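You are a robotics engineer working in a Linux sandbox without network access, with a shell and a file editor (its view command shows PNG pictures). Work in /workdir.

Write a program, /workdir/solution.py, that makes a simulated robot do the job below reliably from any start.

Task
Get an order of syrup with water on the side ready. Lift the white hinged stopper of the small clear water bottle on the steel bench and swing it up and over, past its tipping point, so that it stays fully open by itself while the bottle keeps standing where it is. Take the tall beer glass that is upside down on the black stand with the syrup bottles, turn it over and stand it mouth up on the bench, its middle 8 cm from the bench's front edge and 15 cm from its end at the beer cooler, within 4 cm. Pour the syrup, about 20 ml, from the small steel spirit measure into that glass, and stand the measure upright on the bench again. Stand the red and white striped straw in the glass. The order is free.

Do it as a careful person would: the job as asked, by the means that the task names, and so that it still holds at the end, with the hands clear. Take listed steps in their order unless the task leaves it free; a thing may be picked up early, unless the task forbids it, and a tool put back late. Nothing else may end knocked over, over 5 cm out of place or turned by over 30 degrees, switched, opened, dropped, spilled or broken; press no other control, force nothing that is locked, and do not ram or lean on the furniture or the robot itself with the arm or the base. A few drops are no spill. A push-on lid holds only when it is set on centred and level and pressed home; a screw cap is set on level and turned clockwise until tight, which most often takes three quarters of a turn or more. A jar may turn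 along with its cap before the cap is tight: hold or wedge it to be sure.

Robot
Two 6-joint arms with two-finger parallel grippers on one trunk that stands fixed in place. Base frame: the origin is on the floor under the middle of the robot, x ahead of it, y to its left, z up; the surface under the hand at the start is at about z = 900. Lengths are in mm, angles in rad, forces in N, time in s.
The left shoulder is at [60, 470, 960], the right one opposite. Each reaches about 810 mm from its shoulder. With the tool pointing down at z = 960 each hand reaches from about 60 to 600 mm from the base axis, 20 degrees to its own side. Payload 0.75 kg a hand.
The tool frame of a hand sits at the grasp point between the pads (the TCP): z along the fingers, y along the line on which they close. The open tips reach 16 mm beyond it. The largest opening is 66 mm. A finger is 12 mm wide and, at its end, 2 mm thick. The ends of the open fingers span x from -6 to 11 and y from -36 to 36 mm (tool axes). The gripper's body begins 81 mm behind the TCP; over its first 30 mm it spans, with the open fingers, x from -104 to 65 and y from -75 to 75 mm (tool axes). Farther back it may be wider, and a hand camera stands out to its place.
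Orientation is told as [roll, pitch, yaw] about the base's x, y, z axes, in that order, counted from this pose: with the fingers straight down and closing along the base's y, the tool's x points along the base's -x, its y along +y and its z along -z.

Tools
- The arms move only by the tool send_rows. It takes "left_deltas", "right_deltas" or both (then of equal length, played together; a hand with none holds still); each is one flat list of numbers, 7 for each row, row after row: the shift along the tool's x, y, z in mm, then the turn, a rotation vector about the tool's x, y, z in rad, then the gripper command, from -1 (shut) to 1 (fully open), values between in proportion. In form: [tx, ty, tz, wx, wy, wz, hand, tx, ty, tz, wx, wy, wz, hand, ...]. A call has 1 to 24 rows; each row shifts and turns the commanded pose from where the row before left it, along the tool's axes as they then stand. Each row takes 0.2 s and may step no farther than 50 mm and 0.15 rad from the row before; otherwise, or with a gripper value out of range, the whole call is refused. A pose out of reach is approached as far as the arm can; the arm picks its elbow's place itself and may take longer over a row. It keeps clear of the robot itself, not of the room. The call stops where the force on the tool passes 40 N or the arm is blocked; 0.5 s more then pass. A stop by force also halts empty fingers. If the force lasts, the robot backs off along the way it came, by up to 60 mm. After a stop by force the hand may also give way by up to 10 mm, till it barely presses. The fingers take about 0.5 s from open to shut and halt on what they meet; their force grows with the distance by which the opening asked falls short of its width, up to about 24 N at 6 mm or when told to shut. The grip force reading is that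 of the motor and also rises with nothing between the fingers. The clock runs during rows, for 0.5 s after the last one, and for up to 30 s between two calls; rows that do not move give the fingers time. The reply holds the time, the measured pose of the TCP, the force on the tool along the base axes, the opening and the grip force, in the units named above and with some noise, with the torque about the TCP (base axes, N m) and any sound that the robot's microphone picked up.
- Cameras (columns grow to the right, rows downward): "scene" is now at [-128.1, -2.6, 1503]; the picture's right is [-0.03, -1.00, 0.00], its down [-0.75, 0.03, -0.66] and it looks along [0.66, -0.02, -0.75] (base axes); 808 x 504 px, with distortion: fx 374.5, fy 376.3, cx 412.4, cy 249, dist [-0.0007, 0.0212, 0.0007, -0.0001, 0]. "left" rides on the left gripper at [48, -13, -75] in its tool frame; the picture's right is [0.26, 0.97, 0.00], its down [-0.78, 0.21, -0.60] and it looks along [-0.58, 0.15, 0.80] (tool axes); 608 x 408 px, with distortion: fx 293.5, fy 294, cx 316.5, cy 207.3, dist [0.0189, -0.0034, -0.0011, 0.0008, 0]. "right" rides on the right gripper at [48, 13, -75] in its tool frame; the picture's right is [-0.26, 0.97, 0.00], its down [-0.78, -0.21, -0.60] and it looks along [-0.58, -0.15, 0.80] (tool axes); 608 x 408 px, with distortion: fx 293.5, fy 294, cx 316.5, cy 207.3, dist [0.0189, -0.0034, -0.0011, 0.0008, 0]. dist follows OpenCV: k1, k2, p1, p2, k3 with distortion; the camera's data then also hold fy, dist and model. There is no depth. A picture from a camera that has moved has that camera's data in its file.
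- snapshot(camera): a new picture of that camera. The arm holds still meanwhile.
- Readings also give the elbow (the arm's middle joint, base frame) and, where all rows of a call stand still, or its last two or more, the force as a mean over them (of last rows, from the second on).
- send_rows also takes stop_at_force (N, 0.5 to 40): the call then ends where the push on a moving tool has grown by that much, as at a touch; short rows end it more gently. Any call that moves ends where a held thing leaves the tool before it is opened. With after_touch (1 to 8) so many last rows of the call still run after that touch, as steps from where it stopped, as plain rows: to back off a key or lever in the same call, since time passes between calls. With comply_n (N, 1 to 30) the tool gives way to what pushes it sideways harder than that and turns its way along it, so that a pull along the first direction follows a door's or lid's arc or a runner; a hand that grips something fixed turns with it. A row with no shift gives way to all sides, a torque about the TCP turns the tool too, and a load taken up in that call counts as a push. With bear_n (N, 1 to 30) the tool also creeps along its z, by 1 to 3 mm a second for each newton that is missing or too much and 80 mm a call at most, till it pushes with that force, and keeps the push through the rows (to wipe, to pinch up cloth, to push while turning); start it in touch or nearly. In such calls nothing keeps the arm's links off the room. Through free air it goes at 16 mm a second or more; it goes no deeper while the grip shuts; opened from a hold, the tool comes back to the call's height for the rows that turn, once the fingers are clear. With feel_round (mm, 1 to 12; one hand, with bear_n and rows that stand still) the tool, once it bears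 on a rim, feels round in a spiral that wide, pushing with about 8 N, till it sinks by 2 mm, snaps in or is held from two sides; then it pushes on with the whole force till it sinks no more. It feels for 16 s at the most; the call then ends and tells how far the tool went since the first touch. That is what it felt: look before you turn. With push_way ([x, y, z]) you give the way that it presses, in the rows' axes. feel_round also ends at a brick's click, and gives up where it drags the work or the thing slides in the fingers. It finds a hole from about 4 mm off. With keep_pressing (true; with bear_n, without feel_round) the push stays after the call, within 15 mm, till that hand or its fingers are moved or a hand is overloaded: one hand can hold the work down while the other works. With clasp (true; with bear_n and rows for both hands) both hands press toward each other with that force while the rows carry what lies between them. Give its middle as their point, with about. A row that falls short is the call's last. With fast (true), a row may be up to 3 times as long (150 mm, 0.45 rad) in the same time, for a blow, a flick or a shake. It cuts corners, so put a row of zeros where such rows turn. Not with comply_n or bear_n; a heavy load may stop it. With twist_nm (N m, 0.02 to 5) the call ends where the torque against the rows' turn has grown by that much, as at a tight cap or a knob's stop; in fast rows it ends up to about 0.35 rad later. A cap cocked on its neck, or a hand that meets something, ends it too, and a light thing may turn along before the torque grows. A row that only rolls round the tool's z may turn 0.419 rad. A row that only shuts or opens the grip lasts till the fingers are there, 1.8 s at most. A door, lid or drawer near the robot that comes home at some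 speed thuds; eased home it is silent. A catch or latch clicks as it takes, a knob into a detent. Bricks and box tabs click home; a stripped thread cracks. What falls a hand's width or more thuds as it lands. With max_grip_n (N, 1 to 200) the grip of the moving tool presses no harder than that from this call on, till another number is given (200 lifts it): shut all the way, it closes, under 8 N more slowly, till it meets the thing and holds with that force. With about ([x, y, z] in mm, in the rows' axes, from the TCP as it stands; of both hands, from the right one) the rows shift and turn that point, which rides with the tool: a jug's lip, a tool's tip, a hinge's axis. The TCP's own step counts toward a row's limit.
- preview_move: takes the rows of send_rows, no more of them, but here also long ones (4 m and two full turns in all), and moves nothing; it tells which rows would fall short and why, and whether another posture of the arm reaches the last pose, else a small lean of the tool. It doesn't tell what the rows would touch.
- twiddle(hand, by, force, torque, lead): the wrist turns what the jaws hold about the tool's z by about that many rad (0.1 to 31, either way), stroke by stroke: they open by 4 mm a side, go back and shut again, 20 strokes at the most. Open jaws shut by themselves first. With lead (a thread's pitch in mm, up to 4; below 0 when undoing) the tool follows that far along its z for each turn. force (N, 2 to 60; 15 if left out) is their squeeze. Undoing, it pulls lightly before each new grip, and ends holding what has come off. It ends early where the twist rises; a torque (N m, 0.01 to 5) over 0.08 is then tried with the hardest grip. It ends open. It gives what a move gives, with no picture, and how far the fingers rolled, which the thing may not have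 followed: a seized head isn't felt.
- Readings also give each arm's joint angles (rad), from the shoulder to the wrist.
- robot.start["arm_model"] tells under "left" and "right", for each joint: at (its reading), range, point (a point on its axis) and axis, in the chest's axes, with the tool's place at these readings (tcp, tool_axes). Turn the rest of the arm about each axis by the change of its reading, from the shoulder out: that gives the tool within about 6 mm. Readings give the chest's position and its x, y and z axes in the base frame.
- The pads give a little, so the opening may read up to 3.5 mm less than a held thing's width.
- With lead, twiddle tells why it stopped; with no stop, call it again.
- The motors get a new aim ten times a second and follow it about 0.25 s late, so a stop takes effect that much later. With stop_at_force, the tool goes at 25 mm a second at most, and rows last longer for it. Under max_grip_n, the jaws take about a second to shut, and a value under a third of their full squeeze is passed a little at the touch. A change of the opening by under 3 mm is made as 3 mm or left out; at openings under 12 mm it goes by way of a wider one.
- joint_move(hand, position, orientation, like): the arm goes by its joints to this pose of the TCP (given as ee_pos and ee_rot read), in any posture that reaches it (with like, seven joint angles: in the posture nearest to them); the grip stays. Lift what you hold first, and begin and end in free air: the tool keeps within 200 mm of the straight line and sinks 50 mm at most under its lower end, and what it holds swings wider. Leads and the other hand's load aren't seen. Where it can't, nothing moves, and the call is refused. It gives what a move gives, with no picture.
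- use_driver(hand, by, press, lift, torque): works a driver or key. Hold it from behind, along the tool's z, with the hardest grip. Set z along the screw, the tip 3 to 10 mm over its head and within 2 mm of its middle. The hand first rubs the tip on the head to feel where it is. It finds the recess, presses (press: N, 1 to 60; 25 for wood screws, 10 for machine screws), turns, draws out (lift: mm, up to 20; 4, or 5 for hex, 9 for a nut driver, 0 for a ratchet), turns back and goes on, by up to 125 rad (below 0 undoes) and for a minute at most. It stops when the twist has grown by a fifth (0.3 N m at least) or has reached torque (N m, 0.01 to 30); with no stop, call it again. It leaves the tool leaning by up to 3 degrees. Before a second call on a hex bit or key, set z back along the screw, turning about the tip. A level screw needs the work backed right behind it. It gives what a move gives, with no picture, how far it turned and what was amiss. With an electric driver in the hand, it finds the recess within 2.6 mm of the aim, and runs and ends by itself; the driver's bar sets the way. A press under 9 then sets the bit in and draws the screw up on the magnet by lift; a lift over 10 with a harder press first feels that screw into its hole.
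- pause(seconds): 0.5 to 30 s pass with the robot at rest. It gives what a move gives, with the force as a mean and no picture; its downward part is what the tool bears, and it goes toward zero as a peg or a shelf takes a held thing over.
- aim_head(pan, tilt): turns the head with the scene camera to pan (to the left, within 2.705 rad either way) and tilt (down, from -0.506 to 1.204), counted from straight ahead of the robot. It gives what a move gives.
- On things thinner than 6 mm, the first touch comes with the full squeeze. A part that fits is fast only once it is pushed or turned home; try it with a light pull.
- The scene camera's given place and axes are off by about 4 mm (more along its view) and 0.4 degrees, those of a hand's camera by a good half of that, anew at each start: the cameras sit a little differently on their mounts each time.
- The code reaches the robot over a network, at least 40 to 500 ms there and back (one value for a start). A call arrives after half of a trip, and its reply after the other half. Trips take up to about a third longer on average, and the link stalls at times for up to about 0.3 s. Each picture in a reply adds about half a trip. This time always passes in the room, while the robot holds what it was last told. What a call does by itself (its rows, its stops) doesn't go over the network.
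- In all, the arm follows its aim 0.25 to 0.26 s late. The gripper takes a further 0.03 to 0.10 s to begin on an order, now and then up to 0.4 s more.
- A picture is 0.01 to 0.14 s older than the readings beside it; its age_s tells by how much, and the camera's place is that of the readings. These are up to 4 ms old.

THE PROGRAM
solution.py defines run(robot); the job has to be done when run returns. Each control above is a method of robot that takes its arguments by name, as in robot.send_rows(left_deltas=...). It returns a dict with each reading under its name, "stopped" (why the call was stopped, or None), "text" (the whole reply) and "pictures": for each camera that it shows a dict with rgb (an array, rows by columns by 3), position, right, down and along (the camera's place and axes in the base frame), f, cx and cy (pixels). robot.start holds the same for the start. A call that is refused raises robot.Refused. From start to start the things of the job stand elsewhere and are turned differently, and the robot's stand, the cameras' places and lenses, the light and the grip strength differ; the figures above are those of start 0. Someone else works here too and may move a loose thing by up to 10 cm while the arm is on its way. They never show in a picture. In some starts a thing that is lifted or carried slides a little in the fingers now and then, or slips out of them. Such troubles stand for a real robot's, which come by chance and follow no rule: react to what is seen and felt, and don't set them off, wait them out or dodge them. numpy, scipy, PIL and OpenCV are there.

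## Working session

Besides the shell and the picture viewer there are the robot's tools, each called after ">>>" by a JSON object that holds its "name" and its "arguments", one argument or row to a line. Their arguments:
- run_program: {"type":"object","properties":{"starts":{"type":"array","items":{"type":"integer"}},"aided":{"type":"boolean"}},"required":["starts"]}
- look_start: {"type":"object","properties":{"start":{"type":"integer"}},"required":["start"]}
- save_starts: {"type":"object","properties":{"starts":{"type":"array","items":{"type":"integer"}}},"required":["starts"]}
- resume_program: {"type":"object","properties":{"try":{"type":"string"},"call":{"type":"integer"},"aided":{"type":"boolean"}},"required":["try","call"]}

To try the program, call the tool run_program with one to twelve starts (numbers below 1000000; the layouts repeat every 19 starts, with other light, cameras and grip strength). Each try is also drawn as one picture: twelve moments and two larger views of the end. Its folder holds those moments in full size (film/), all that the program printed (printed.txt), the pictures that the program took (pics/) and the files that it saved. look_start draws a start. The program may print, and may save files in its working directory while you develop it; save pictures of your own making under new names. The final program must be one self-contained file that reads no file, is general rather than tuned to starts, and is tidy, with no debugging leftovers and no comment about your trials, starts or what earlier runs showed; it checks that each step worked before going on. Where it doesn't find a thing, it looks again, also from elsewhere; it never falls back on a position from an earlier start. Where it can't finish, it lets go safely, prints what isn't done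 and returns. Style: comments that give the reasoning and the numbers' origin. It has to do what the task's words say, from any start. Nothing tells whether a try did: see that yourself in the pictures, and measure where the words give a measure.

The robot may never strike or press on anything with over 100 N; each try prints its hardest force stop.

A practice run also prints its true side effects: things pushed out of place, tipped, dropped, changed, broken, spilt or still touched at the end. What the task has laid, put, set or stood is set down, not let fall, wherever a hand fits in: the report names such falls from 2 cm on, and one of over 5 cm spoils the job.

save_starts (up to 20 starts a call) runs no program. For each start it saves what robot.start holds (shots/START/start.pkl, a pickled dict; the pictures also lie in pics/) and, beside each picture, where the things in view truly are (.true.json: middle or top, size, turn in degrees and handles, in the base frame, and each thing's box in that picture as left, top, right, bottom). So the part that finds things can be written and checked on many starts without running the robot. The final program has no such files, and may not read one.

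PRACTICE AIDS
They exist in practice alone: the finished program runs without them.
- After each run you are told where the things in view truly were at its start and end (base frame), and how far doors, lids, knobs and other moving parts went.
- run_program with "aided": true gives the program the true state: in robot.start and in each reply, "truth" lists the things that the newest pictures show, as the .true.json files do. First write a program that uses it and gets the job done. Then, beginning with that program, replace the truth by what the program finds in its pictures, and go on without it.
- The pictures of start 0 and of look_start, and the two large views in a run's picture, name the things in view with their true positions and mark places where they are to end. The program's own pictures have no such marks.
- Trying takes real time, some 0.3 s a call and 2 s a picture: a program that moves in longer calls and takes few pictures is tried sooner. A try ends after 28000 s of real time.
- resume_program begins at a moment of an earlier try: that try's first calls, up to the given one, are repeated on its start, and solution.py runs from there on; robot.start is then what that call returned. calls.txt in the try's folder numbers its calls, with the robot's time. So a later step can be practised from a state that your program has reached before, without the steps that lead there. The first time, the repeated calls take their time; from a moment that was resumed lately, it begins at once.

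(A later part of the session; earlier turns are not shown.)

View /workdir/pics/a.png

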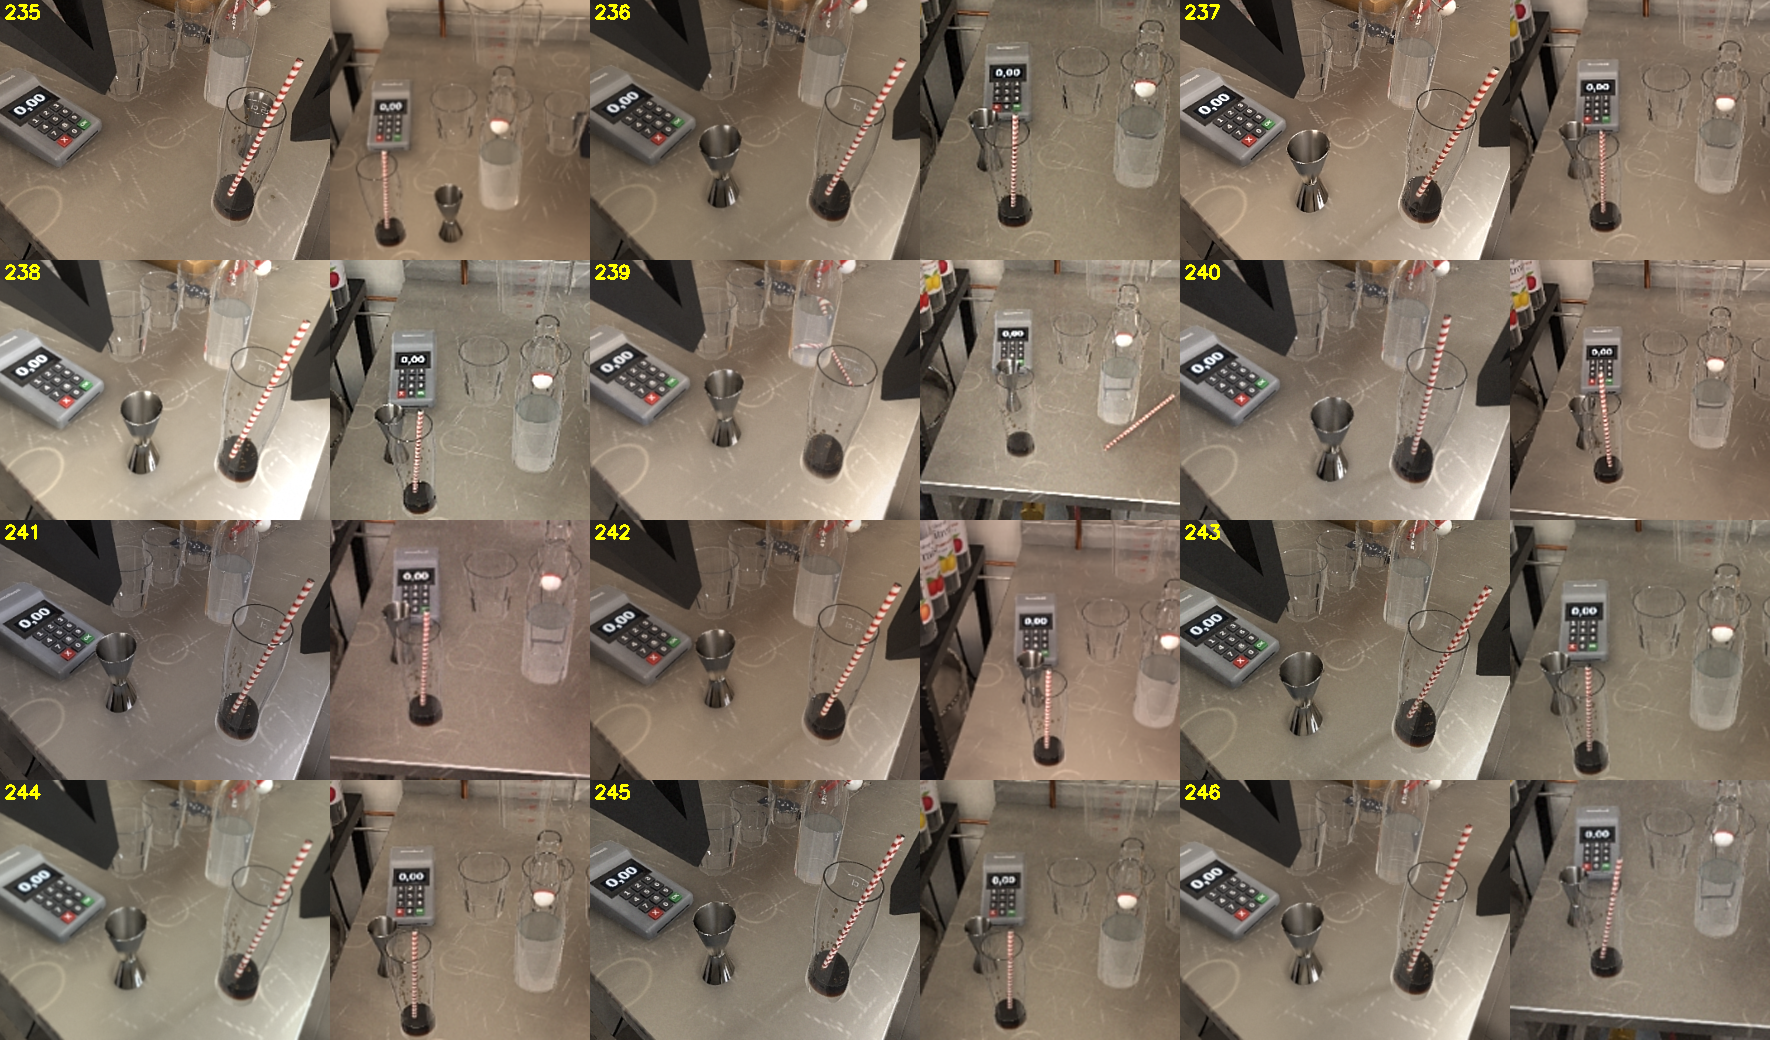

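```bash
cd /workdir/dev && cat parts/a_base.py parts/e_room.py parts/e_room_eyes.py
```

```text
"""Gets an order of syrup with water on the side ready. Lengths are in mm, in the base frame.

The arms' readings are off by degrees, so arms and cameras are first calibrated on the scratches
of the bench. Then the program repeats: look at everything with the hands clear, and do the first
thing that isn't so yet. The left hand holds the bottle while the right one swings the stopper;
the left hand turns the glass over and pours; either hand stands the straw in the glass.
"""
import copy
import warnings
from collections import Counter
from contextlib import suppress
from itertools import product

import cv2
import numpy as np
from scipy.ndimage import maximum_filter, uniform_filter1d
from scipy.optimize import least_squares, minimize
from scipy.spatial.distance import cdist
from scipy.spatial.transform import Rotation

TOP = 900.0                                # height of the bench and of the black stand
EY, UP = np.eye(3)[1:]
EX = np.eye(3)[0]  #D
FINGERS_DOWN = np.diag([-1.0, 1.0, -1.0])  # the tool's axes at roll = pitch = yaw = 0
FULL_GAP = 66.0                            # the fingers' largest opening


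# --- Geometry and pictures -----------------------------------------------------------------

class Trouble(Exception):
    """A step can't go on as planned."""


def unit(v):
    return v / np.linalg.norm(v, axis=-1, keepdims=True)


def cross(a, b):
    """Cross products along the last axis; several times faster than numpy's for short lists."""
    return a[..., [1, 2, 0]] * b[..., [2, 0, 1]] - a[..., [2, 0, 1]] * b[..., [1, 2, 0]]


def turn(vector):
    """Rotation matrix of a rotation vector."""
    return cv2.Rodrigues(np.array(vector, float))[0]


def turn_of(matrix):
    return Rotation.from_matrix(matrix).as_rotvec()


def squared(matrix):
    """The rotation nearest to a matrix of rounded axes."""
    u, _, vt = np.linalg.svd(matrix)
    return u @ vt


def heading(yaw):
    return np.array([np.cos(np.radians(yaw)), np.sin(np.radians(yaw)), 0.0])


def aim(yaw, down, roll=0.0):
    """Tool axes for fingers that point toward yaw and so far down (degrees).

    At roll 0 the jaws close level and the hand's camera is underneath; at 180 it is on top.
    """
    yaw, down, roll = np.radians([yaw, down - 90.0, roll])
    return turn(yaw * UP) @ turn(down * EY) @ FINGERS_DOWN @ turn(roll * UP)


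def level(yaw, axis, lean=0.0):
    """Tool axes toward yaw that stand a held thing upright, or lean its foot forward by so many degrees."""
    return aim(yaw, np.degrees(np.arctan2(-axis[2], abs(axis[0]))) - lean, 180 * (axis[0] > 0))


def yaw_of(way):
    return np.degrees(np.arctan2(way[1], way[0]))


def back(pose, distance):
    """A pose, which is the TCP's place and the tool's axes, drawn back along its fingers."""
    return pose[0] - distance * pose[1][:, 2], pose[1]


def raised(pose, height):
    return pose[0] + height * UP, pose[1]


def angle_between(a, b):
    return np.degrees(np.arccos(np.clip(unit(a) @ unit(b), -1.0, 1.0)))


class View:
    """A picture with its camera. The calibration keeps place and axes up to date."""

    def __init__(self, name, picture):
        self.name, self.rgb = name, np.asarray(picture["rgb"])
        self.told_place = np.array(picture["position"], float)
        self.told_axes = squared(np.array([picture[k] for k in ("right", "down", "along")], float).T)
        self.place, self.axes = self.told_place, self.told_axes
        self.focal = np.array([picture["f"], picture.get("fy", picture["f"])], float)
        self.centre = np.array([picture["cx"], picture["cy"]], float)
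        self.dist = np.array(picture.get("dist", np.zeros(5)), float)
        # On a log scale, contrasts don't depend on the brightness of the light.
        self.grey = np.log(cv2.cvtColor(self.rgb, cv2.COLOR_RGB2GRAY).astype(np.float32) + 10)
        self.free = np.ones(self.grey.shape, np.uint8)  # 0 where the robot hides the room
        self.free[:3] = self.free[-3:] = self.free[:, :3] = self.free[:, -3:] = 0
        self.joints, self.fields = None, {}

    def pixels(self, points):
        local = (np.asarray(points, float) - self.place) @ self.axes
        depth = np.maximum(local[..., 2], 1e-3)
        x, y = np.clip(local[..., 0] / depth, -2, 2), np.clip(local[..., 1] / depth, -2, 2)
        k1, k2, p1, p2, k3 = self.dist
        r = x * x + y * y
        gain = 1 + r * (k1 + r * (k2 + r * k3))
        return np.stack([x * gain + 2 * p1 * x * y + p2 * (r + 2 * x * x),
                         y * gain + 2 * p2 * x * y + p1 * (r + 2 * y * y)], -1) * self.focal + self.centre

    def sample(self, image, points):
        """Values of an image of this view at a grid of points in the room."""
        uv = self.pixels(points).astype(np.float32)
        return cv2.remap(image, uv[..., 0], uv[..., 1], cv2.INTER_LINEAR)

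    def hide(self, points, margin=4):
        """Marks the outline of a convex part of the robot as hiding the room."""
        points = points[(points - self.place) @ self.axes[:, 2] > 3]
        if len(points) >= 3:
            hull = cv2.convexHull(np.rint(self.pixels(points)).astype(np.int32))
            cv2.fillConvexPoly(self.free, hull, 0)
            cv2.polylines(self.free, [hull], True, 0, 2 * margin + 1)


def at_height(place, rays, z):
    """Where rays from a place meet the level z."""
    return place + rays * ((z - place[..., 2]) / rays[..., 2])[..., None]


def level_grid(x0, x1, y0, y1, step, z=TOP):
    x, y = np.meshgrid(np.arange(x0, x1, step), np.arange(y0, y1, step), indexing="ij")
    return np.stack([x, y, np.full(x.shape, z)], -1)


def in_batches(score, items):
    """The scores of many items, a few hundred at a time: thousands at once take half a gigabyte."""
    return np.concatenate([score(items[first:first + 200]) for first in range(0, len(items), 200)])


def around(place, reach):
    """Places 3 mm apart on the level of this one."""
    return place + level_grid(-reach, reach + 1, -reach, reach + 1, 3.0, 0.0).reshape(-1, 3)


# --- Keeping clear -------------------------------------------------------------------------

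# Space that the arms stay out of, measured in pictures from the bench's front corner at the
# cooler: boxes as (x range, y range, z range), and round things as (x, y, radius, height).
BOXES = {
    "bench": ((0, 720), (-1500, 0), (-900, 0)),
    "stand": ((228, 720), (82, 580), (-900, 0)),
    "hoses": ((-60, 230), (130, 580), (-900, -36)),
    "cooler": ((237, 720), (197, 580), (0, 900)),
    "drip tray": ((82, 255), (220, 490), (20, 78)),
    "taps": ((110, 255), (255, 480), (300, 600)),
    "syrup bottles": ((360, 720), (100, 185), (0, 322)),
    "card reader": ((280, 480), (-150, -55), (0, 62)),
    "back row": ((400, 720), (-1500, -60), (0, 260)),
    "utensils": ((255, 400), (-1500, -480), (0, 35)),
}
POSTS = {
    "syrup bottle": (356, 141, 39, 322),
    "tumbler on the tray": (136, 311, 45, 175),
    "first tumbler": (330, -220, 43, 100),
    "second tumbler": (330, -320, 43, 100),
    "third tumbler": (330, -420, 43, 100),
}
TRUNK = ((-400, 170), (-700, 700), (0, 840))  # the robot's platform, in the base frame


class Room:
    """Boxes, upright cylinders and the lying straw; the arms keep clear of them and of each other."""

    def __init__(self, corner, arms):
        self.arms, self.posts, self.straw = arms, {}, None
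        self.boxes = {name: np.array(box, float) + corner[:, None] for name, box in BOXES.items()}
        self.boxes["trunk"] = np.array(TRUNK, float)
        for name, (x, y, radius, height) in POSTS.items():
            self.put(name, corner + [x, y, 0], radius, height)

    def put(self, name, place, radius, top, bottom=0.0):
        self.posts[name] = place[:2], radius, TOP + bottom, TOP + top

    def having(self, *post):
        """The room as it would be with a round thing there."""
        room = copy.copy(self)
        room.posts = dict(self.posts)
        room.put(*post)
        return room

    def gaps(self, arm, path, gap, skip=(), **options):
        """Each obstacle's least distance from the arm and its load along a path of joints."""
        balls = np.vstack([arm.balls(joints, gap, **options) for joints in path])
        centres, radii, gaps = balls[:, :3], balls[:, 3], {}
        skip = (*skip, arm.thing.name) if arm.thing else skip
        for name, box in self.boxes.items():
            if name not in skip:
                gaps[name] = outside(np.maximum(box[:, 0] - centres, centres - box[:, 1]), radii)
        for name, (place, radius, bottom, top) in self.posts.items():
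            if name not in skip:
                across = np.linalg.norm(centres[:, :2] - place, axis=1) - radius
                gaps[name] = outside(np.c_[across, np.maximum(bottom - centres[:, 2], centres[:, 2] - top)], radii)
        if self.straw and "straw" not in skip:  # 10 in radius, or it would pass between the balls
            middle, way = self.straw
            nearest = middle + np.clip((centres - middle) @ way, -STRAW.height / 2, STRAW.height / 2)[:, None] * way
            gaps["straw"] = float(np.min(np.linalg.norm(centres - nearest, axis=1) - radii)) - 10
        for other in self.arms.values():
            if other is not arm and "other arm" not in skip:
                hull = other.hull()
                gaps["other arm"] = float(np.min(cdist(centres, hull[:, :3]) - hull[:, 3] - radii[:, None]))
        return gaps

    def clearance(self, *arguments, **options):
        return min(self.gaps(*arguments, **options).values())

    def _is_free(self, arm, start, goal, needs):
        count = int(np.max(np.abs(goal - start) / [0.04, 0.04, 0.05, 0.1, 0.08, 0.15])) + 2
        path = start + (goal - start) * np.linspace(0, 1, count)[:, None]
        return all(gap >= needs[name] for first in range(min(4, count))
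                   for name, gap in self.gaps(arm, path[first::4], arm.gap).items())

    def travel(self, arm, goal):
        """Takes the arm to these joints, by way of one or two other postures if it has to."""
        start, dice, ways = arm.joints, np.random.default_rng(0), [[goal]]
        for spread in np.linspace(0.1, 1.0, 400):
            detour = np.array([0, -0.5, -0.3, 0, 0, 0]) * spread  # back and up is where the room is free
            shares = [[0.5], [0.0], [1.0], [0.0, 1.0], [0.2, 0.8]][dice.integers(5)]
            ways.append([start + (goal - start) * share + detour
                         + spread * dice.normal(0, [0.3, 0.3, 0.4, 0.5, 0.5, 0.4]) for share in shares] + [goal])
        ends = self.gaps(arm, [start, goal], arm.gap)
        # 30 mm covers the arm's trailing at speed; less has to do where the way's ends have less.
        for most in (30.0, 12.0):
            needs = {name: min(most, gap - 0.15 * abs(gap) - 1) for name, gap in ends.items()}
            for way in ways:
                if arm.slack(way) > 0.005 and all(abs(joints[0]) < 2 for joints in way) and all(
                        self._is_free(arm, a, b, needs) for a, b in zip([start] + way, way)):
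                    print('      travel', arm.side, len(way), most, 'need %.0f' % min(needs.values()))  #D
                    for joints in way:
                        arm.swing(joints)
                    return
        raise Trouble(f"the {arm.side} arm has no clear way")

    def rate(self, arm, poses, gap, skip=(), near=None, **options):
        """How well the arm passes straight through poses, and its joints on the way.

        The merit is the clearance in mm, up to 30, less something for a nearly straight wrist and
        for a joint that has no range left for corrections. Without near, both bends are tried.
        """
        dense = poses[:1]
        for start, goal in zip(poses, poses[1:]):
            dense += between(start, goal, np.linspace(0, 1, int(span(start, goal, 20, 0.2)) + 2)[1:])
        best = -np.inf, None
        for first in arm.postures(*poses[0]) if near is None else [near]:
            path = arm.track(dense, first)
            if path:
                bends = np.array(path)[:, 4]
                merit = min(30.0, self.clearance(arm, path, gap, skip, **options))
                merit -= 40 * max(0.0, 0.4 - np.abs(bends).min()) + 2 * (bends[0] < 0)
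                merit -= 150 * max(0.0, 0.12 - arm.slack(path))
                best = max(best, (merit, path), key=lambda pair: pair[0])
        return best


def outside(excess, radii):
    """The least signed distance of balls from a shape, given their excess along its axes."""
    return float(np.min(np.linalg.norm(np.maximum(excess, 0), axis=1) + np.minimum(excess.max(1), 0) - radii))


class Eyes:
    """Takes pictures, places their cameras and marks what the robot itself hides in them."""

    def __init__(self, robot, arms):
        self.robot, self.arms, self.calibration = robot, arms, None

    def take(self, name):
        view = View(name, self.robot.snapshot(camera=name)["pictures"][name])
        if name != "scene":
            # The arm may have crept since its last reading; the picture's own data are newer.
            arm, tool = self.arms[name], view.told_axes @ self.arms[name].mount_axes.T
            view.joints = arm.ideal.solve(view.told_place - tool @ arm.mount_place, tool, arm.reading)
            if view.joints is not None:
                arm.reading = view.joints
            view.joints = arm.reading
        if self.calibration:
            self.calibration.correct(view)
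        # To a hand's camera the other arm is mostly behind what it looks at, so it isn't marked.
        for arm in self.arms.values() if name == "scene" else [self.arms[name]]:
            tcp, tool, joints, _ = arm.chain(arm.joints)
            for side in (-1, 1):
                view.hide(tcp + finger_points(arm.gap, side) @ tool.T)
            if name == "scene":
                view.hide(tcp + HAND_POINTS @ tool.T)
                cube = block_points([(-40, 40)] * 3)  # the links are up to 80 thick
                for a, b in zip([joints[1], joints[2], joints[4]], [joints[2], joints[4], tcp - 140 * tool[:, 2]]):
                    view.hide(np.vstack([a + cube, b + cube]))
        return view
```

```bash
cd /workdir/dev && cat parts/f_job.py parts/k_run.py
```

```text
# --- The job -------------------------------------------------------------------------------

# Poses for calibrating, as (place from the bench's corner, yaw, down, roll): they all show the
# bare front of the bench, and between them every joint swings by a radian or so.
SURVEY = {
    "left": [((-80, -20, 210), -70, 40, -75), ((130, -30, 260), -100, 40, -105), ((100, -110, 200), -100, 40, -15),
             ((0, -150, 220), -50, 75, 60), ((-10, -120, 230), -20, 80, 0), ((-70, -180, 230), -40, 20, 165)],
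    "right": [((20, -730, 170), 40, 30, -135), ((130, -560, 260), 100, 20, 105), ((60, -520, 200), 30, 85, 0),
              ((-20, -460, 220), -20, 50, 0), ((-60, -420, 170), 40, 40, -75)],
}
# Where an idle hand waits: clear of the work, with its camera overlooking it.
LOOKOUT = {"left": ((60, -10, 280), -70, 68, 0), "right": ((-5, -460, 245), 68, 48, 0)}
# Further places to look down on while something doesn't show.
SEARCH = [("left", (130, -130, 60)), ("right", (110, -400, 40)), ("left", (220, -220, 60))]
BOTTLE = ("bottle", "neck", "stopper")
# Scores from which a match counts as a sighting: between what the things score and their look-alikes.
SIGHTED = {"stopper": 0.42, "measure": 0.3, "glass": 0.27, "straw": 0.4}
MOVED = 14.0  # a thing that is this far from where it was expected has been moved; less is corrected


def pick_best(options, need, what):
    """Of options that begin with their merit, the best without it."""
    merit, *rest = max(options, key=lambda option: option[0], default=(-np.inf,))
    print('   plan', what, 'merit %.1f' % merit)  #D
    if merit < need:
        raise Trouble(f"there is no clear way to {what}")
    return rest


class Job:
    """The arms, the cameras and the room, and what is known of the things."""

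    def __init__(self, robot):
        self.robot = robot
        self.arms = {side: Arm(robot, side) for side in ("left", "right")}
        self.left, self.right = self.arms["left"], self.arms["right"]
        self.eyes = Eyes(robot, self.arms)
        self.corner = self.room = None
        self.hinge, self.swing, self.opening = None, None, 0.0  # the stopper; its opening is in degrees
        self.measure = self.glass = self.straw = None  # the feet of the first two; the straw's middle and direction
        self.glass_taken = self.glass_up = self.poured = self.syrup_in = self.straw_in = False
        self.unseen = set(SIGHTED)
        self.straw_tries = Counter()  # by hand and grip

    def survey(self):
        """Finds the bench, and calibrates the arms and the cameras on it."""
        for pan, tilt in ((0.1, 0.8), (0.0, 0.9), (0.2, 0.7)):
            self.robot.aim_head(pan=pan, tilt=tilt)
            views = self.look("scene")
            self.corner = find_corner(views[0])
            if self.corner is not None:
                break
        else:
            raise Trouble("the bench's corner doesn't show")
        self.map_room(views, 15)  # a margin for what isn't calibrated yet
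        self.eyes.calibration = calibration = Calibration(self.arms, views[0], self.corner)
        for side, arm in self.arms.items():
            arm.jump(arm.joints)
            for shift in ((0, 0, 0), (-20, -25, -15)):
                for place, *angles in SURVEY[side]:
                    postures = [j for j in arm.postures(self.corner + place + shift, aim(*angles)) if j[4] > 0.3]
                    if postures and self.room.clearance(arm, postures[:1], FULL_GAP) > 10:
                        self.room.travel(arm, postures[0])
                        views += self.look(side)
                        calibration.add(views[-1])
                if calibration.count(side) >= 4:
                    break
            else:
                raise Trouble(f"the {side} hand's pictures don't match the bench")
        corner = find_corner(views[0])
        self.corner = self.corner if corner is None else corner
        self.map_room([calibration.correct(view) for view in views], 0)
        for view in views:  # the calibration keeps these pictures, but not for their edges, 10 MB each
            view.fields.clear()

    def map_room(self, views, margin):
        """Enters the likeliest places of the tall things as obstacles; they are confirmed before use."""
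        self.room = Room(self.corner, self.arms)
        self.hinge = find_hinge(views, self.bench_places(HINGE_HEIGHT))[0]
        self.swing = find_swing(views, self.hinge)
        self.measure = MEASURE.find(views, self.bench_places())[0]
        self.glass = GLASS.find(views[:1], self.stand_places(), -UP)[0]
        print('map', self.corner, self.hinge, self.swing, self.measure, self.glass)  #D
        self.mark(margin)

    def mark(self, margin=0):
        """Enters the loose things in the room. The bottle's sizes are measured in pictures."""
        self.room.put("bottle", self.hinge, 35 + margin, 165)
        self.room.put("neck", self.hinge, 24 + margin, 266)
        dome = self.hinge + DOME * swung(self.swing, self.opening) @ UP
        self.room.put("stopper", dome, 20, dome[2] - TOP + 20, dome[2] - TOP - 20)
        self.room.put("measure", self.measure, 21 + margin, MEASURE.height)
        self.room.put("glass", self.glass, *((45, 215) if self.straw_in else (30 + margin, GLASS.height)))
        self.room.straw = self.straw

    def bench_places(self, height=0.0):
        """The part of the bench that the arms can reach."""
        return self.corner + level_grid(10, 380, -650, -10, 3.0, height).reshape(-1, 3)

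    def stand_places(self):
        """The free part of the black stand, at the height of the upturned glass's foot."""
        return self.corner + level_grid(229, 340, 82, 190, 3.0, GLASS.height).reshape(-1, 3)

    def glass_places(self):
        """Where the glass can stand: not in the bottle, which looks like it, nor among the tumblers."""
        places = self.bench_places()
        from_bottle = np.linalg.norm((places - self.hinge)[:, :2], axis=1)
        return places[(places[:, 0] < self.corner[0] + 260) & (from_bottle > 55)]

    def look(self, *cameras):
        return [self.eyes.take(name) for name in cameras]

    def reach(self, arm, place, tool):
        """Takes the hand to a pose in free air."""
        merit, path = self.room.rate(arm, [(place, tool)], arm.gap)
        if merit < 3:
            raise Trouble(f"the {arm.side} arm can't get to {np.round(place)}")
        if np.abs(path[0] - arm.joints).max() > 0.05:
            self.room.travel(arm, path[0])

    def point_camera(self, arm, target, distance, yaws, tilts):
        """Brings a hand's camera to look at a place. Tilts are pairs of down and roll."""
        options = []
        for rank, yaw in enumerate(yaws):
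            for down, roll in tilts:
                tool = aim(yaw, down, roll)
                # The picture is clear of the fingers 18 degrees off their direction.
                place = target - tool @ (arm.mount_place + distance * unit(np.array([-0.33, 0.0, 1.0])))
                merit, path = self.room.rate(arm, [(place, tool)], arm.gap)
                if path:
                    options.append((merit - 2 * rank - np.abs(path[0] - arm.joints).max(), path[0]))
        self.room.travel(arm, *pick_best(options, 5, f"look at {np.round(target)}"))

    def park(self):
        for arm in (self.left, self.right, self.left):  # one may be in the other's way at first
            with suppress(Trouble):
                place, *angles = LOOKOUT[arm.side]
                self.reach(arm, self.corner + place, aim(*angles))

    def inspect(self):
        """Finds out how everything stands, with the hands clear of it."""
        self.park()
        views = self.look("scene", "left", "right")
        self.locate(views)
        for side, place in SEARCH:
            if self.unseen:
                arm, target = self.arms[side], self.corner + place
                with suppress(Trouble):
                    self.point_camera(arm, target, 260, yaw_of(target - arm.model_points[1]) + np.array([0, 25, -25]),
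                                      [(75, 0), (40, 180)])
                    views += self.look(side)
                    self.locate(views)
                self.park()

    def locate(self, views):
        """Finds the things in these pictures. One that doesn't show keeps its place as an obstacle."""
        self.unseen = set()

        def sighted(name, score):
            print('   see', name, round(score, 2))  #D
            if score < SIGHTED[name]:
                self.unseen.add(name)
            return name not in self.unseen

        hinges = self.bench_places(HINGE_HEIGHT)
        opening, hinge, score = find_stopper(views, hinges, self.hinge, self.swing, self.opening)
        if sighted("stopper", score):
            if opening == 0 and np.linalg.norm(hinge - self.hinge) > MOVED:
                self.swing = find_swing(views, hinge)
            self.opening, self.hinge = opening, hinge
        foot, score = MEASURE.find(views, self.bench_places())
        if sighted("measure", score):
            self.measure = foot
        if self.glass_taken:
            foot, score = GLASS.find(views, self.glass_places())
            self.glass_up = sighted("glass", score)
            self.glass = foot if self.glass_up else self.glass
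        self.syrup_in = self.glass_up and syrup_shade(views[0], self.glass) > 0.4  # bare glass has about 0
        self.straw_in = self.glass_up and find_standing_straw(views, self.glass)[2] >= SIGHTED["straw"]
        middle, way, score = find_lying_straw(views, self.corner)
        self.straw = (middle, way) if not self.straw_in and sighted("straw", score) else None
        print('   state', self.opening, self.hinge, self.swing, self.measure, self.glass, self.glass_up, self.straw, self.straw_in, self.syrup_in, self.unseen)  #D
        if self.glass_up: print('   shade %.2f standing straw %.2f' % (syrup_shade(views[0], self.glass), find_standing_straw(views, self.glass)[2]))  #D
        self.mark()

    def check_bottle(self, views):
        """Someone may have moved it by up to 10 cm while the arms were on their way."""
        hinge, score = find_hinge(views, around(self.hinge, 120), swung(self.swing, self.opening) @ UP)
        print('   hinge', hinge - self.hinge, round(score, 2))  #D
        if score < SIGHTED["stopper"] or np.linalg.norm(hinge - self.hinge) > MOVED:
            raise Trouble("the bottle isn't where it was")
        self.hinge = hinge

    def check_glass(self, views):
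        """A hand hides part of the glass now, so another place within 110 has to fit clearly better to count."""
        places = self.glass_places()
        foot, score = GLASS.find(views, places[np.linalg.norm(places - self.glass, axis=1) < 110])
        print('   check glass', foot - self.glass, round(score, 2), round(GLASS.find(views, around(self.glass, 3))[1], 2))  #D
        if np.linalg.norm(foot - self.glass) > 8 and score > GLASS.find(views, around(self.glass, 3))[1] + 0.04:
            raise Trouble("the glass isn't where it was")

    def regard(self, arm, slack=4):
        """Sees how the held thing lies in the fingers; tells whether it has slid by over slack mm or degrees."""
        view, = self.look(arm.side)
        foot, axis = arm.foot, arm.axis
        arm.hold(arm.thing, *arm.thing.in_hand(view, *arm.held(), arm.pose()[1]))
        return max(np.linalg.norm(arm.foot - foot), angle_between(arm.axis, axis)) > slack


def pick_up(job, arm, thing, foot, axis, tool):
    """Takes a standing thing from where the hand waits before it, and lifts it a little."""
    arm.set_gap(thing.opening)
    arm.go(*back(thing.grasp(foot, axis, tool), 55), speed=50)
    seen = thing.spot(job.look(arm.side)[0], foot, axis)
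    if np.linalg.norm(seen - foot) > MOVED:
        raise Trouble(f"the {thing.name} isn't where it was")
    grasp = thing.grasp(seen, axis, tool)
    arm.line(*back(grasp, 25), 35)
    arm.go(*grasp, speed=25, within=2.5)
    arm.take(thing, seen, axis)
    print('   took', thing.name, arm.gap, tool.T @ (arm.pose()[0] - grasp[0]))  #D
    arm.line(*raised(arm.pose(), 25), 40)


def withdrawn(pose):
    """Where the open fingers are clear of what they held; never downward, where the robot's platform is."""
    place, tool = back(pose, 70)
    return np.r_[place[:2], max(place[2], pose[0][2] + 10)], tool


def standing_ways(job, arm, place, yaw, drop, lean):
    """Ways to hold the thing so high over this place, as (merit, poses to pass, the last pose)."""
    room, now, tool = job.room, arm.pose(), level(yaw, arm.axis, lean)
    pose = place + drop * UP - tool @ arm.foot, tool
    for height in (30, 180):  # between the other things, or over the glass
        over = raised(pose, height)
        way = [raised(now, max(0.0, over[0][2] - now[0][2])), over, raised(pose, 30)]
        merit, path = room.rate(arm, [now, *way, pose], arm.gap, ("bench",), arm.joints)
        if merit > 0 and room.gaps(arm, path[-1:], FULL_GAP, load=NO_LOAD)["bench"] > 4:
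            leaving = room.rate(arm, [pose, withdrawn(pose)], FULL_GAP, ("bench",), path[-1], load=NO_LOAD)[0]
            yield min(merit, leaving) - height / 90 - angle_between(now[1][:, 1], tool[:, 1]) / 30, way, pose


def plan_standing(job, arm, places, yaws):
    """The way to stand the held thing at one of the places, the earlier the better.

    If it has slid so far that the hand would meet the bench first, it has to lean a little, which
    raises the wrist, or even to drop the last bit.
    """
    options = [(-np.inf,)]
    for drop, lean in ((0, 0), (2, -7), (10, -7), (18, -7), (30, -7)):
        for rank, place in enumerate(places):
            options += [(merit - rank / 2, way, pose, drop)
                        for yaw in yaws for merit, way, pose in standing_ways(job, arm, place, yaw, drop, lean)]
            best = max(option[0] for option in options)
            if best >= 14:
                break
        if best >= -2:
            break
    return pick_best(options, -2, f"stand the {arm.thing.name} on the bench")


def put_down(job, arm, places, yaws):
    """Stands the held thing on the bench and draws the hand back; returns where it stands."""
    job.regard(arm)
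    for tries_left in range(4, -1, -1):
        way, last, drop = plan_standing(job, arm, places, yaws)
        print('   stand at', last[0] + last[1] @ arm.foot - job.corner, yaw_of(last[1][:, 2]))  #D
        for pose in way:
            if np.linalg.norm(pose[0] - arm.pose()[0]) > 8:
                arm.line(*pose, 80)
        if job.regard(arm) and tries_left:
            continue
        felt = arm.touch_down(*last, 20)
        job.regard(arm)
        foot, axis = arm.held()
        print('   down', felt, foot - job.corner, angle_between(axis, UP))  #D
        # It would topple from 20 degrees on; the foot's height shows no better than to 10.
        if felt and angle_between(axis, UP) < 10 and foot[2] < TOP + drop + 10 or not tries_left:
            break
        arm.line(*raised(arm.pose(), 30), 40)
    arm.release()
    arm.line(*withdrawn(arm.pose()), 60)
    return np.r_[foot[:2], TOP]


# --- The whole order -----------------------------------------------------------------------

TRIES = 5  # for each step; things that are moved or slide can cost two or three


def put_back(job, arm):
    """Takes the held thing back the way it came, higher by as much as it has slid down."""
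    if arm.thing is not STRAW:
        job.regard(arm)
    tcp, tool = arm.pose(arm.trail[0])
    higher = max(0.0, (arm.origin - tcp - tool @ arm.foot)[2])
    for joints in arm.trail[:0:-1]:
        if np.linalg.norm(arm.pose(joints)[0] - tcp) > 15:
            over = arm.solve(*raised(arm.pose(joints), higher), joints)
            arm.swing(joints if over is None else over)
    arm.touch_down(tcp + higher * UP, tool, 20)


def let_go(job, arm):
    """Puts down what the hand holds, and draws the hand out from among the things."""
    with suppress(Trouble):
        if arm.thing is MEASURE:
            put_measure(job)
        elif arm.thing is GLASS and arm.held()[1][2] > 0.5:
            put_glass(job, [])
    if arm.thing:
        put_back(job, arm)
    if arm.gap > 1.5:  # shut fingers may lie against the stopper, and are opened only once they are out
        arm.release(min(arm.gap + 30, FULL_GAP))
    if job.room.clearance(arm, [arm.joints], arm.gap) < 25:
        with suppress(Trouble):
            arm.line(*back(arm.pose(), 70), 50)
    arm.release()


def to_do(job):
    """What isn't so yet, each with the step that can bring it about as things stand, if there is one."""
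    stopper, measure, straw = (name not in job.unseen for name in ("stopper", "measure", "straw"))
    # 32 of the 40 allowed leave 8 for errors in the corner and the glass.
    placed = job.glass_up and np.linalg.norm(job.glass - job.corner - GLASS_GOAL) < 32
    opened = stopper and job.opening >= FULLY_OPEN - 7  # its angle shows to about 3 degrees
    goals = [("the bottle's stopper is fully open", opened, stopper and open_stopper),
             ("the glass stands mouth up in its place", placed, stand_glass),
             ("the syrup is in the glass", job.poured and job.syrup_in,
              job.glass_up and measure and not job.straw_in and pour_syrup),
             ("the measure stands upright on the bench", measure, None),
             ("the straw stands in the glass", job.straw_in, job.glass_up and straw and stand_straw)]
    return [(goal, step) for goal, met, step in goals if not met]


def run(robot):
    """Looks, does the first thing that is still to be done, and looks again.

    So each step is checked before the next, and what someone has moved meanwhile is put right.
    """
    robot = _Log(robot)  #D
    job = Job(robot)
    tries = Counter()
    try:
        job.survey()
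        while True:
            robot.tag = 'inspect'  #D
            job.inspect()
            _save(job)  #D
            steps = [step for _, step in to_do(job) if step and tries[step] < TRIES]
            if not steps:
                break
            tries[steps[0]] += 1
            robot.tag = steps[0].__name__; print('STEP', robot.tag, robot.last['time_s'])  #D
            try:
                steps[0](job)
            except (Trouble, robot.Refused) as trouble:
                print(f"Breaking off {steps[0].__name__}: {trouble}.")
                for arm in job.arms.values():
                    let_go(job, arm)
            job.mark()
    except (Trouble, robot.Refused) as trouble:
        print(f"Giving up: {trouble}.")
    missing = [goal for goal, _ in to_do(job)]
    print("Not done: " + "; ".join(missing) + "." if missing else "The order is ready.")
```

```bash
cd /workdir/dev && cat parts/b_arm.py; ls ../runs | tail -3; ls ../runs/048*
```

```text
# --- The arm -------------------------------------------------------------------------------

REAL_JOINTS = [0, 1, 3, 4, 5, 6]  # the third of the seven readings is a dummy
# From commanded against read joint angles: friction makes a joint trail by PLAY on either side
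# of where gravity leaves it (SAG). Each is a fixed part and a part per metre of the hand's lever.
PLAY = np.array([[3.0, 2.0, 8.0, 3.0, 4.0, 4.0], [0, 37, 0, 0, 0, 0]]) / 1000
SAG = np.array([[0.0, -6.0, 6.0, 0.0, 0.0, 0.0], [0, 57, 0, 52, 27, 0]]) / 1000
# The hand's shape in tool axes, from the task's figures and from pictures of one hand taken by
# the other. A finger is a V frame, given as sections (z, x from, x to, inner y, outer y).
FINGER = [(16, -4, 10, 0, 3), (0, -10, 15, 1, 8), (-20, -19, 23, 2, 14),
          (-40, -27, 30, 3, 21), (-60, -30, 31, 3, 24)]
HAND_BLOCKS = [((-31, 31), (-75, 75), (-97, -66)),       # rail
               ((31, 65), (-28, 28), (-92, -64)),        # camera
               ((-110, -62), (-23, 23), (-138, -92)),    # bracket opposite the camera
               ((-62, 26), (-22, 22), (-138, -100))]     # motor


def block_points(block):
    """Points no more than 22 mm apart on the faces of a box."""
    sides = [np.linspace(a, b, int(np.ceil((b - a) / 22)) + 1) for a, b in block]
    points = np.stack(np.meshgrid(*sides), -1).reshape(-1, 3)
    return points[np.isin(points, np.ravel(block)).any(1)]


def finger_points(gap, side):
    return np.array([[x, side * (gap / 2 + y), z] for z, *s in FINGER for x in s[:2] for y in s[2:]], float)


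HAND_POINTS = np.vstack([block_points(block) for block in HAND_BLOCKS])
NO_LOAD = np.zeros((0, 4))


def levers(tcp, tool, points, axes):
    """The lever in metres about each joint of the hand's weight, which lies 100 behind the TCP."""
    return cross(tcp - 100 * tool[:, 2] - points, axes)[:, 2] / 1000


class Arm:
    """One arm. Its joints and poses are the true ones: the readings, corrected by errors.

    errors holds the six joints' offsets, the foot's shift (x, y, z) and lean (about x, y), and
    how far the second to fifth joint flex for each metre of the hand's lever.
    """

    def __init__(self, robot, side):
        self.robot, self.side = robot, side
        model, chest = robot.start["arm_model"][side], np.array(robot.start["chest position"])
        self.model_at, self.limits, points, axes = (
            np.array(model[key], float)[REAL_JOINTS] for key in ("at", "range", "point", "axis"))
        self.model_points, self.model_axes = points + chest, unit(axes)
        self.model_tcp, self.model_tool = model["tcp"] + chest, squared(np.array(model["tool_axes"]).T)
        view = View(side, robot.start["pictures"][side])
        self.mount_place = self.model_tool.T @ (view.place - self.model_tcp)
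        self.mount_axes = self.model_tool.T @ view.axes
        self.errors = np.zeros(15)
        self.way, self.bias = np.zeros(6), np.zeros((2, 6))  # each joint's last direction; see follow
        self.command, self.grip = self.model_at.copy(), 1.0
        self.thing = self.foot = self.axis = None  # what is held, with its foot and axis in tool axes
        self.load = NO_LOAD  # balls (centre in tool axes, radius) that outline it
        self.origin, self.trail = None, []  # where its foot was taken from, and the joints passed since
        self.read(robot.start)
        self.ideal = copy.copy(self)  # the arm as its controller takes it to be

    def read(self, reply):
        self.reading = np.array(reply[self.side + "_joint angles"], float)[REAL_JOINTS]
        self.gap = reply[self.side + "_finger_gap"]

    def _check_grip(self):
        if self.thing and self.gap < self.thing.gaps[0]:
            name, self.thing, self.load = self.thing.name, None, NO_LOAD
            raise Trouble(f"the {name} has slipped out of the fingers")

    @property
    def offset(self):
        return self.errors[:6]

    @property
    def joints(self):
        return self.reading + self.offset

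    def chain(self, joints, errors=None):
        """The TCP, the tool's axes, and each joint's point and axis."""
        rotation, shift, points, axes = np.eye(3), np.zeros(3), np.empty((6, 3)), np.empty((6, 3))
        for i, angle in enumerate(joints - self.model_at):
            points[i], axes[i] = rotation @ self.model_points[i] + shift, rotation @ self.model_axes[i]
            rotation = rotation @ turn(self.model_axes[i] * angle)
            shift = points[i] - rotation @ self.model_points[i]
        errors = self.errors if errors is None else errors
        tcp, tool = rotation @ self.model_tcp + shift, rotation @ self.model_tool
        spins = axes * (np.r_[0, errors[11:], 0] * levers(tcp, tool, points, axes))[:, None]
        spins[0] = errors[9], errors[10], 0
        return tcp + errors[6:9] + cross(spins, tcp - points).sum(0), turn(spins.sum(0)) @ tool, points, axes

    def pose(self, joints=None):
        return self.chain(self.joints if joints is None else joints)[:2]

    def solve(self, place, tool, near):
        """The joints for a pose, in the posture of near; None if it is out of reach."""
        joints = np.array(near, float)
        for _ in range(30):
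            tcp, now, points, axes = self.chain(joints)
            error = np.r_[(place - tcp) / 300, turn_of(tool @ now.T)]  # 300 mm count as 1 rad
            if np.abs(error).max() < 1e-4:
                return joints
            jacobian = np.r_[cross(axes, tcp - points).T / 300, axes.T]
            step = jacobian.T @ np.linalg.solve(jacobian @ jacobian.T + 1e-5 * np.eye(6), error)
            joints += step * min(1.0, 0.6 / np.abs(step).max())
        return None

    def slack(self, joints):
        """How near any joint comes to the end of its range."""
        motor = np.asarray(joints) - self.offset
        return np.minimum(motor - self.limits[:, 0], self.limits[:, 1] - motor).min()

    def postures(self, place, tool):
        """The joints for a pose with the elbow up, for either bend of the wrist."""
        wrist = place - 200 * tool[:, 2] - self.model_points[1]  # the wrist is 200 behind the TCP
        if np.linalg.norm(wrist) > 595:  # upper arm 306 and forearm 300, not quite straight
            return []
        waist = np.arctan2(wrist[1], wrist[0]) * self.model_axes[0, 2]
        joints = self.solve(place, tool, [waist, 0.0, 1.6, 0.5, 0.8, 0.0])
        if joints is None or joints[2] < 0.1:
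            return []
        both = [(j + np.pi) % (2 * np.pi) - np.pi
                for j in (joints, joints * [1, 1, 1, 1, -1, 1] + [0, 0, 0, np.pi, 0, np.pi])]
        both = [self.solve(place, tool, j) for j in both]
        return [j for j in both if j is not None and self.slack(j) > 0.04]

    def track(self, poses, near):
        """The joints along poses; None where one is out of reach, or wrist or elbow would straighten."""
        path = []
        for place, tool in poses:
            joints = self.solve(place, tool, near)
            if joints is None or self.slack(joints) < 0.01 or joints[4] * np.sign(near[4]) < 0.12 or joints[2] < 0.35:
                return None
            path.append(joints)
            near = joints
        return path

    def balls(self, joints, gap, load=None, fingers=True):
        """Points with radii that outline the arm, its hand and its load."""
        tcp, tool, points, _ = self.chain(joints)
        hand = np.vstack([HAND_POINTS] + [finger_points(gap, side) for side in (-1, 1) if fingers])
        local = np.vstack([np.c_[hand, np.zeros(len(hand))], [[0, 0, -150, 36], [0, 0, -190, 40]],
                           self.load if load is None else load])
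        shoulder, elbow, wrist = points[1], points[2], points[4]
        share = np.linspace(0, 1, 9)[:, None]
        links = np.vstack([np.c_[wrist + (elbow - wrist) * share, [40] * 4 + [30] * 5],
                           np.c_[elbow + (shoulder - elbow) * share[:6], [38] * 6]])
        return np.vstack([np.c_[tcp + local[:, :3] @ tool.T, local[:, 3]], links])

    def hull(self):
        """A few large balls that cover the arm as it stands."""
        tcp, tool = self.pose()
        hand = np.array([(0, 0, -15, 30 + self.gap / 4), (0, -45, -78, 46), (0, 45, -78, 46), (45, 0, -78, 34),
                         (-85, 0, -115, 40), (-20, 0, -120, 48)])
        return np.vstack([np.c_[tcp + hand[:, :3] @ tool.T, hand[:, 3]], self.balls(self.joints, 0)[-15:]])

    def _rows(self, commands):
        """Rows that lead the command through these motor angles, each within 50 mm and 0.15 rad."""
        rows, (place, tool) = [], self.ideal.pose(self.command)
        for command in commands:
            goal, goal_tool = self.ideal.pose(command)
            spin = turn_of(tool.T @ goal_tool)
            count = int(span((place, tool), (goal, goal_tool), 48, 0.145)) + 1
            shift = (goal - place) / count
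            for _ in range(count):
                rows.append([*(tool.T @ shift), *(spin / count), self.grip])
                tool = tool @ turn(spin / count)
            place, tool, self.command = goal, goal_tool, command
        return np.array(rows)

    def _command_for(self, joints):
        """The motor angles to ask for, so that the arm comes to rest at these joints."""
        factors = np.array([np.ones(6), levers(*self.chain(joints))])
        sag, play = (SAG * factors).sum(0), (PLAY * np.abs(factors)).sum(0)
        bias = (self.bias[0] * (1 - self.way) + self.bias[1] * (1 + self.way)) / 2
        return joints - self.offset - sag - bias + play * self.way

    def _send(self, rows, **options):
        for first in range(0, len(rows), 24):
            reply = self.robot.send_rows(
                **{self.side + "_deltas": rows[first:first + 24].ravel().tolist()}, **options)
            self.read(reply)
            if reply["stopped"] or self.thing and self.gap < self.thing.gaps[0]:
                self.command = self.reading
                self.jump(self.joints)
                raise Trouble(f"the {self.side} arm was stopped: {reply['stopped']}")

    def jump(self, joints):
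        """A move by the joints. Rows are relative; this also tells where the command now stands."""
        self.way = np.zeros(6)
        command = self._command_for(joints)
        place, tool = self.ideal.pose(command)
        with warnings.catch_warnings():
            warnings.simplefilter("ignore")  # a level hand has no unique angles; any will do
            angles = Rotation.from_matrix(tool @ FINGERS_DOWN).as_euler("xyz")
        reply = self.robot.joint_move(hand=self.side, position=place.tolist(), orientation=angles.tolist(),
                                      like=np.insert(command, 2, 0.0).tolist())
        self.read(reply)
        self.command = command
        self.trail.append(joints)
        self._check_grip()
        if reply["stopped"] or np.abs(self.joints - joints).max() > 0.5:
            self.command = self.reading
            raise Trouble(f"the {self.side} arm didn't reach its posture: {reply['stopped']}")

    def follow(self, path, learn=1.0):
        """Plays joint vectors, one a row, with friction and sag fed forward.

        What a joint still lacks at the end is learnt as a bias for its direction, and half of
        it for the other. Nothing must be learnt where the hand may bear on something.
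        """
        commands, before, start = [], self.joints, self.reading
        for joints in path:
            self.way = np.clip(self.way + (joints - before) / 0.002, -1, 1)  # friction turns round in 0.004 rad
            commands.append(self._command_for(joints))
            before = joints
        self._send(self._rows(commands))
        self.trail += path[5:-1:6] + path[-1:]
        lack = np.clip(self.joints - path[-1], -0.03, 0.03)
        lack *= learn * ((np.abs(self.reading - start) > 0.004) | (np.abs(lack) > 0.0025))
        self.bias += lack * (0.75 + 0.25 * np.array([-self.way, self.way]))

    def line(self, place, tool=None, speed=100.0, spin=0.5, learn=1.0):
        """Goes straight to a pose, easing in and out; speeds are peaks, per second."""
        start = self.pose()
        self.sweep(eased(start, (place, start[1] if tool is None else tool), speed, spin), learn)

    def sweep(self, poses, learn=1.0):
        """Passes through poses that lie 0.2 s apart."""
        path = self.track(poses, self.joints)
        if path is None:
            raise Trouble(f"the {self.side} arm has no way to {np.round(poses[-1][0])}")
        self.follow(path, learn)

    def go(self, place, tool=None, speed=100.0, spin=0.5, within=1.5):
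        """A straight move, then small ones until the hand is within so many mm."""
        tool = self.pose()[1] if tool is None else tool
        for _ in range(5):
            self.line(place, tool, speed, spin)
            tcp, now = self.pose()
            if np.linalg.norm(tcp - place) < within and np.linalg.norm(turn_of(now.T @ tool)) < 0.01 * within:
                return
            speed, spin = min(speed, 30.0), min(spin, 0.2)

    def touch_down(self, place, tool, beyond):
        """Lowers the hand to where it should bear on the bench, and on; tells whether it met something."""
        self.go(place + 14 * UP, tool, 50)
        self.line(place + 7 * UP, tool, 20)  # learns how the joints trail on the way down
        for depth in np.arange(0.0, beyond + 4, 4):
            self.line(place - depth * UP, tool, 15, learn=0)
            lag = self.pose()[0][2] - place[2] + depth
            print('   touch', depth, round(lag, 2), self.pose()[0] - place, self.robot.last[self.side + '_force'])  #D
            if lag > 3.5:  # in free air it is under 2
                self.line(place + (lag - depth - 1) * UP, tool, 15, learn=0)
                return True
        return False

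    def swing(self, goal):
        """Goes straight in joint space, with steps that keep the tool near the limits for a row."""
        start = self.joints
        count = int(np.max(np.abs(goal - start) / [0.07, 0.07, 0.09, 0.12, 0.1, 0.14]) * 1.5) + 2
        path = [start + (goal - start) * share for share in ease(count)]
        if min(abs(joints[4]) for joints in [start] + path) > 0.25:
            return self.follow(path, 0.4)  # at speed, much of what is lacking is chance
        # With the wrist nearly straight, tool poses don't tell the posture: go by the joints,
        # in short legs so that the way stays the one that was checked.
        legs = int(np.max(np.abs(goal - start) / [0.6, 0.6, 0.6, 1.3, 0.9, 1.8])) + 1
        for leg in range(1, legs + 1):
            joints = start + (goal - start) * leg / legs
            if abs(joints[4]) < 0.12:
                joints[4] = np.copysign(0.12, goal[4])
            self.jump(joints)

    def set_gap(self, gap, force=200.0, wait=1):
        """Opens or shuts the fingers; returns the opening that they came to."""
        self.grip = float(np.clip(2 * gap / FULL_GAP - 1, -1, 1))
        self._send(np.array([[0.0] * 6 + [self.grip]] * wait), max_grip_n=force)
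        return self.gap

    def hold(self, thing, foot, axis):
        """Notes how a thing lies in the hand, from its foot and axis in the room.

        The flat pads centre it between them and turn it into their plane.
        """
        tcp, tool = self.pose()
        self.thing, self.foot, self.axis = thing, tool.T @ (foot - tcp) * [1, 0, 1], unit(tool.T @ axis * [1, 0, 1])
        self.load = thing.load(self.foot, self.axis)

    def held(self):
        """The held thing's foot and axis in the room."""
        tcp, tool = self.pose()
        return tcp + tool @ self.foot, tool @ self.axis

    def take(self, thing, foot, axis, force=200.0):
        """Shuts the fingers, which takes up to a second, and checks that the thing is between them."""
        if not thing.gaps[0] <= self.set_gap(0, force, 5) <= thing.gaps[1]:
            raise Trouble(f"the fingers shut to {self.gap} mm, so not on the {thing.name}")
        self.hold(thing, foot, axis)
        self.origin, self.trail = foot, [self.joints]

    def release(self, gap=FULL_GAP):
        self.thing, self.load = None, NO_LOAD
        self.set_gap(gap, wait=4)


def ease(count):
    share = np.arange(1, count + 1) / count
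    return share * share * (3 - 2 * share)


def between(start, goal, shares):
    spin = turn_of(goal[1] @ start[1].T)
    return [(start[0] + (goal[0] - start[0]) * share, turn(spin * share) @ start[1]) for share in shares]


def span(start, goal, shift, spin):
    """How many steps of at most this shift and spin lie between two poses."""
    return max(np.linalg.norm(goal[0] - start[0]) / shift, np.linalg.norm(turn_of(goal[1] @ start[1].T)) / spin)


def eased(start, goal, speed, spin):
    """Poses 0.2 s apart from start to goal. The easing peaks at 1.5 times the mean speed."""
    seconds = 1.5 * span(start, goal, speed, spin)
    return between(start, goal, ease(max(2, int(np.ceil(seconds / 0.2)))))

048_start244
048_start245
048_start246
../runs/048_start235:
calls.txt
film
film.png
pics
printed.txt
solution.py

../runs/048_start236:
calls.txt
film
film.png
pics
printed.txt
solution.py

../runs/048_start237:
calls.txt
film
film.png
pics
printed.txt
solution.py

../runs/048_start238:
calls.txt
film
film.png
pics
printed.txt
solution.py

../runs/048_start239:
calls.txt
film
film.png
pics
printed.txt
solution.py

../runs/048_start240:
calls.txt
film
film.png
pics
printed.txt
solution.py

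../runs/048_start241:
calls.txt
film
film.png
pics
printed.txt
solution.py

../runs/048_start242:
calls.txt
film
film.png
pics
printed.txt
solution.py

../runs/048_start243:
calls.txt
film
film.png
pics
printed.txt
solution.py

../runs/048_start244:
calls.txt
film
film.png
pics
printed.txt
solution.py

../runs/048_start245:
calls.txt
film
film.png
pics
printed.txt
solution.py

../runs/048_start246:
calls.txt
film
film.png
pics
printed.txt
solution.py
```

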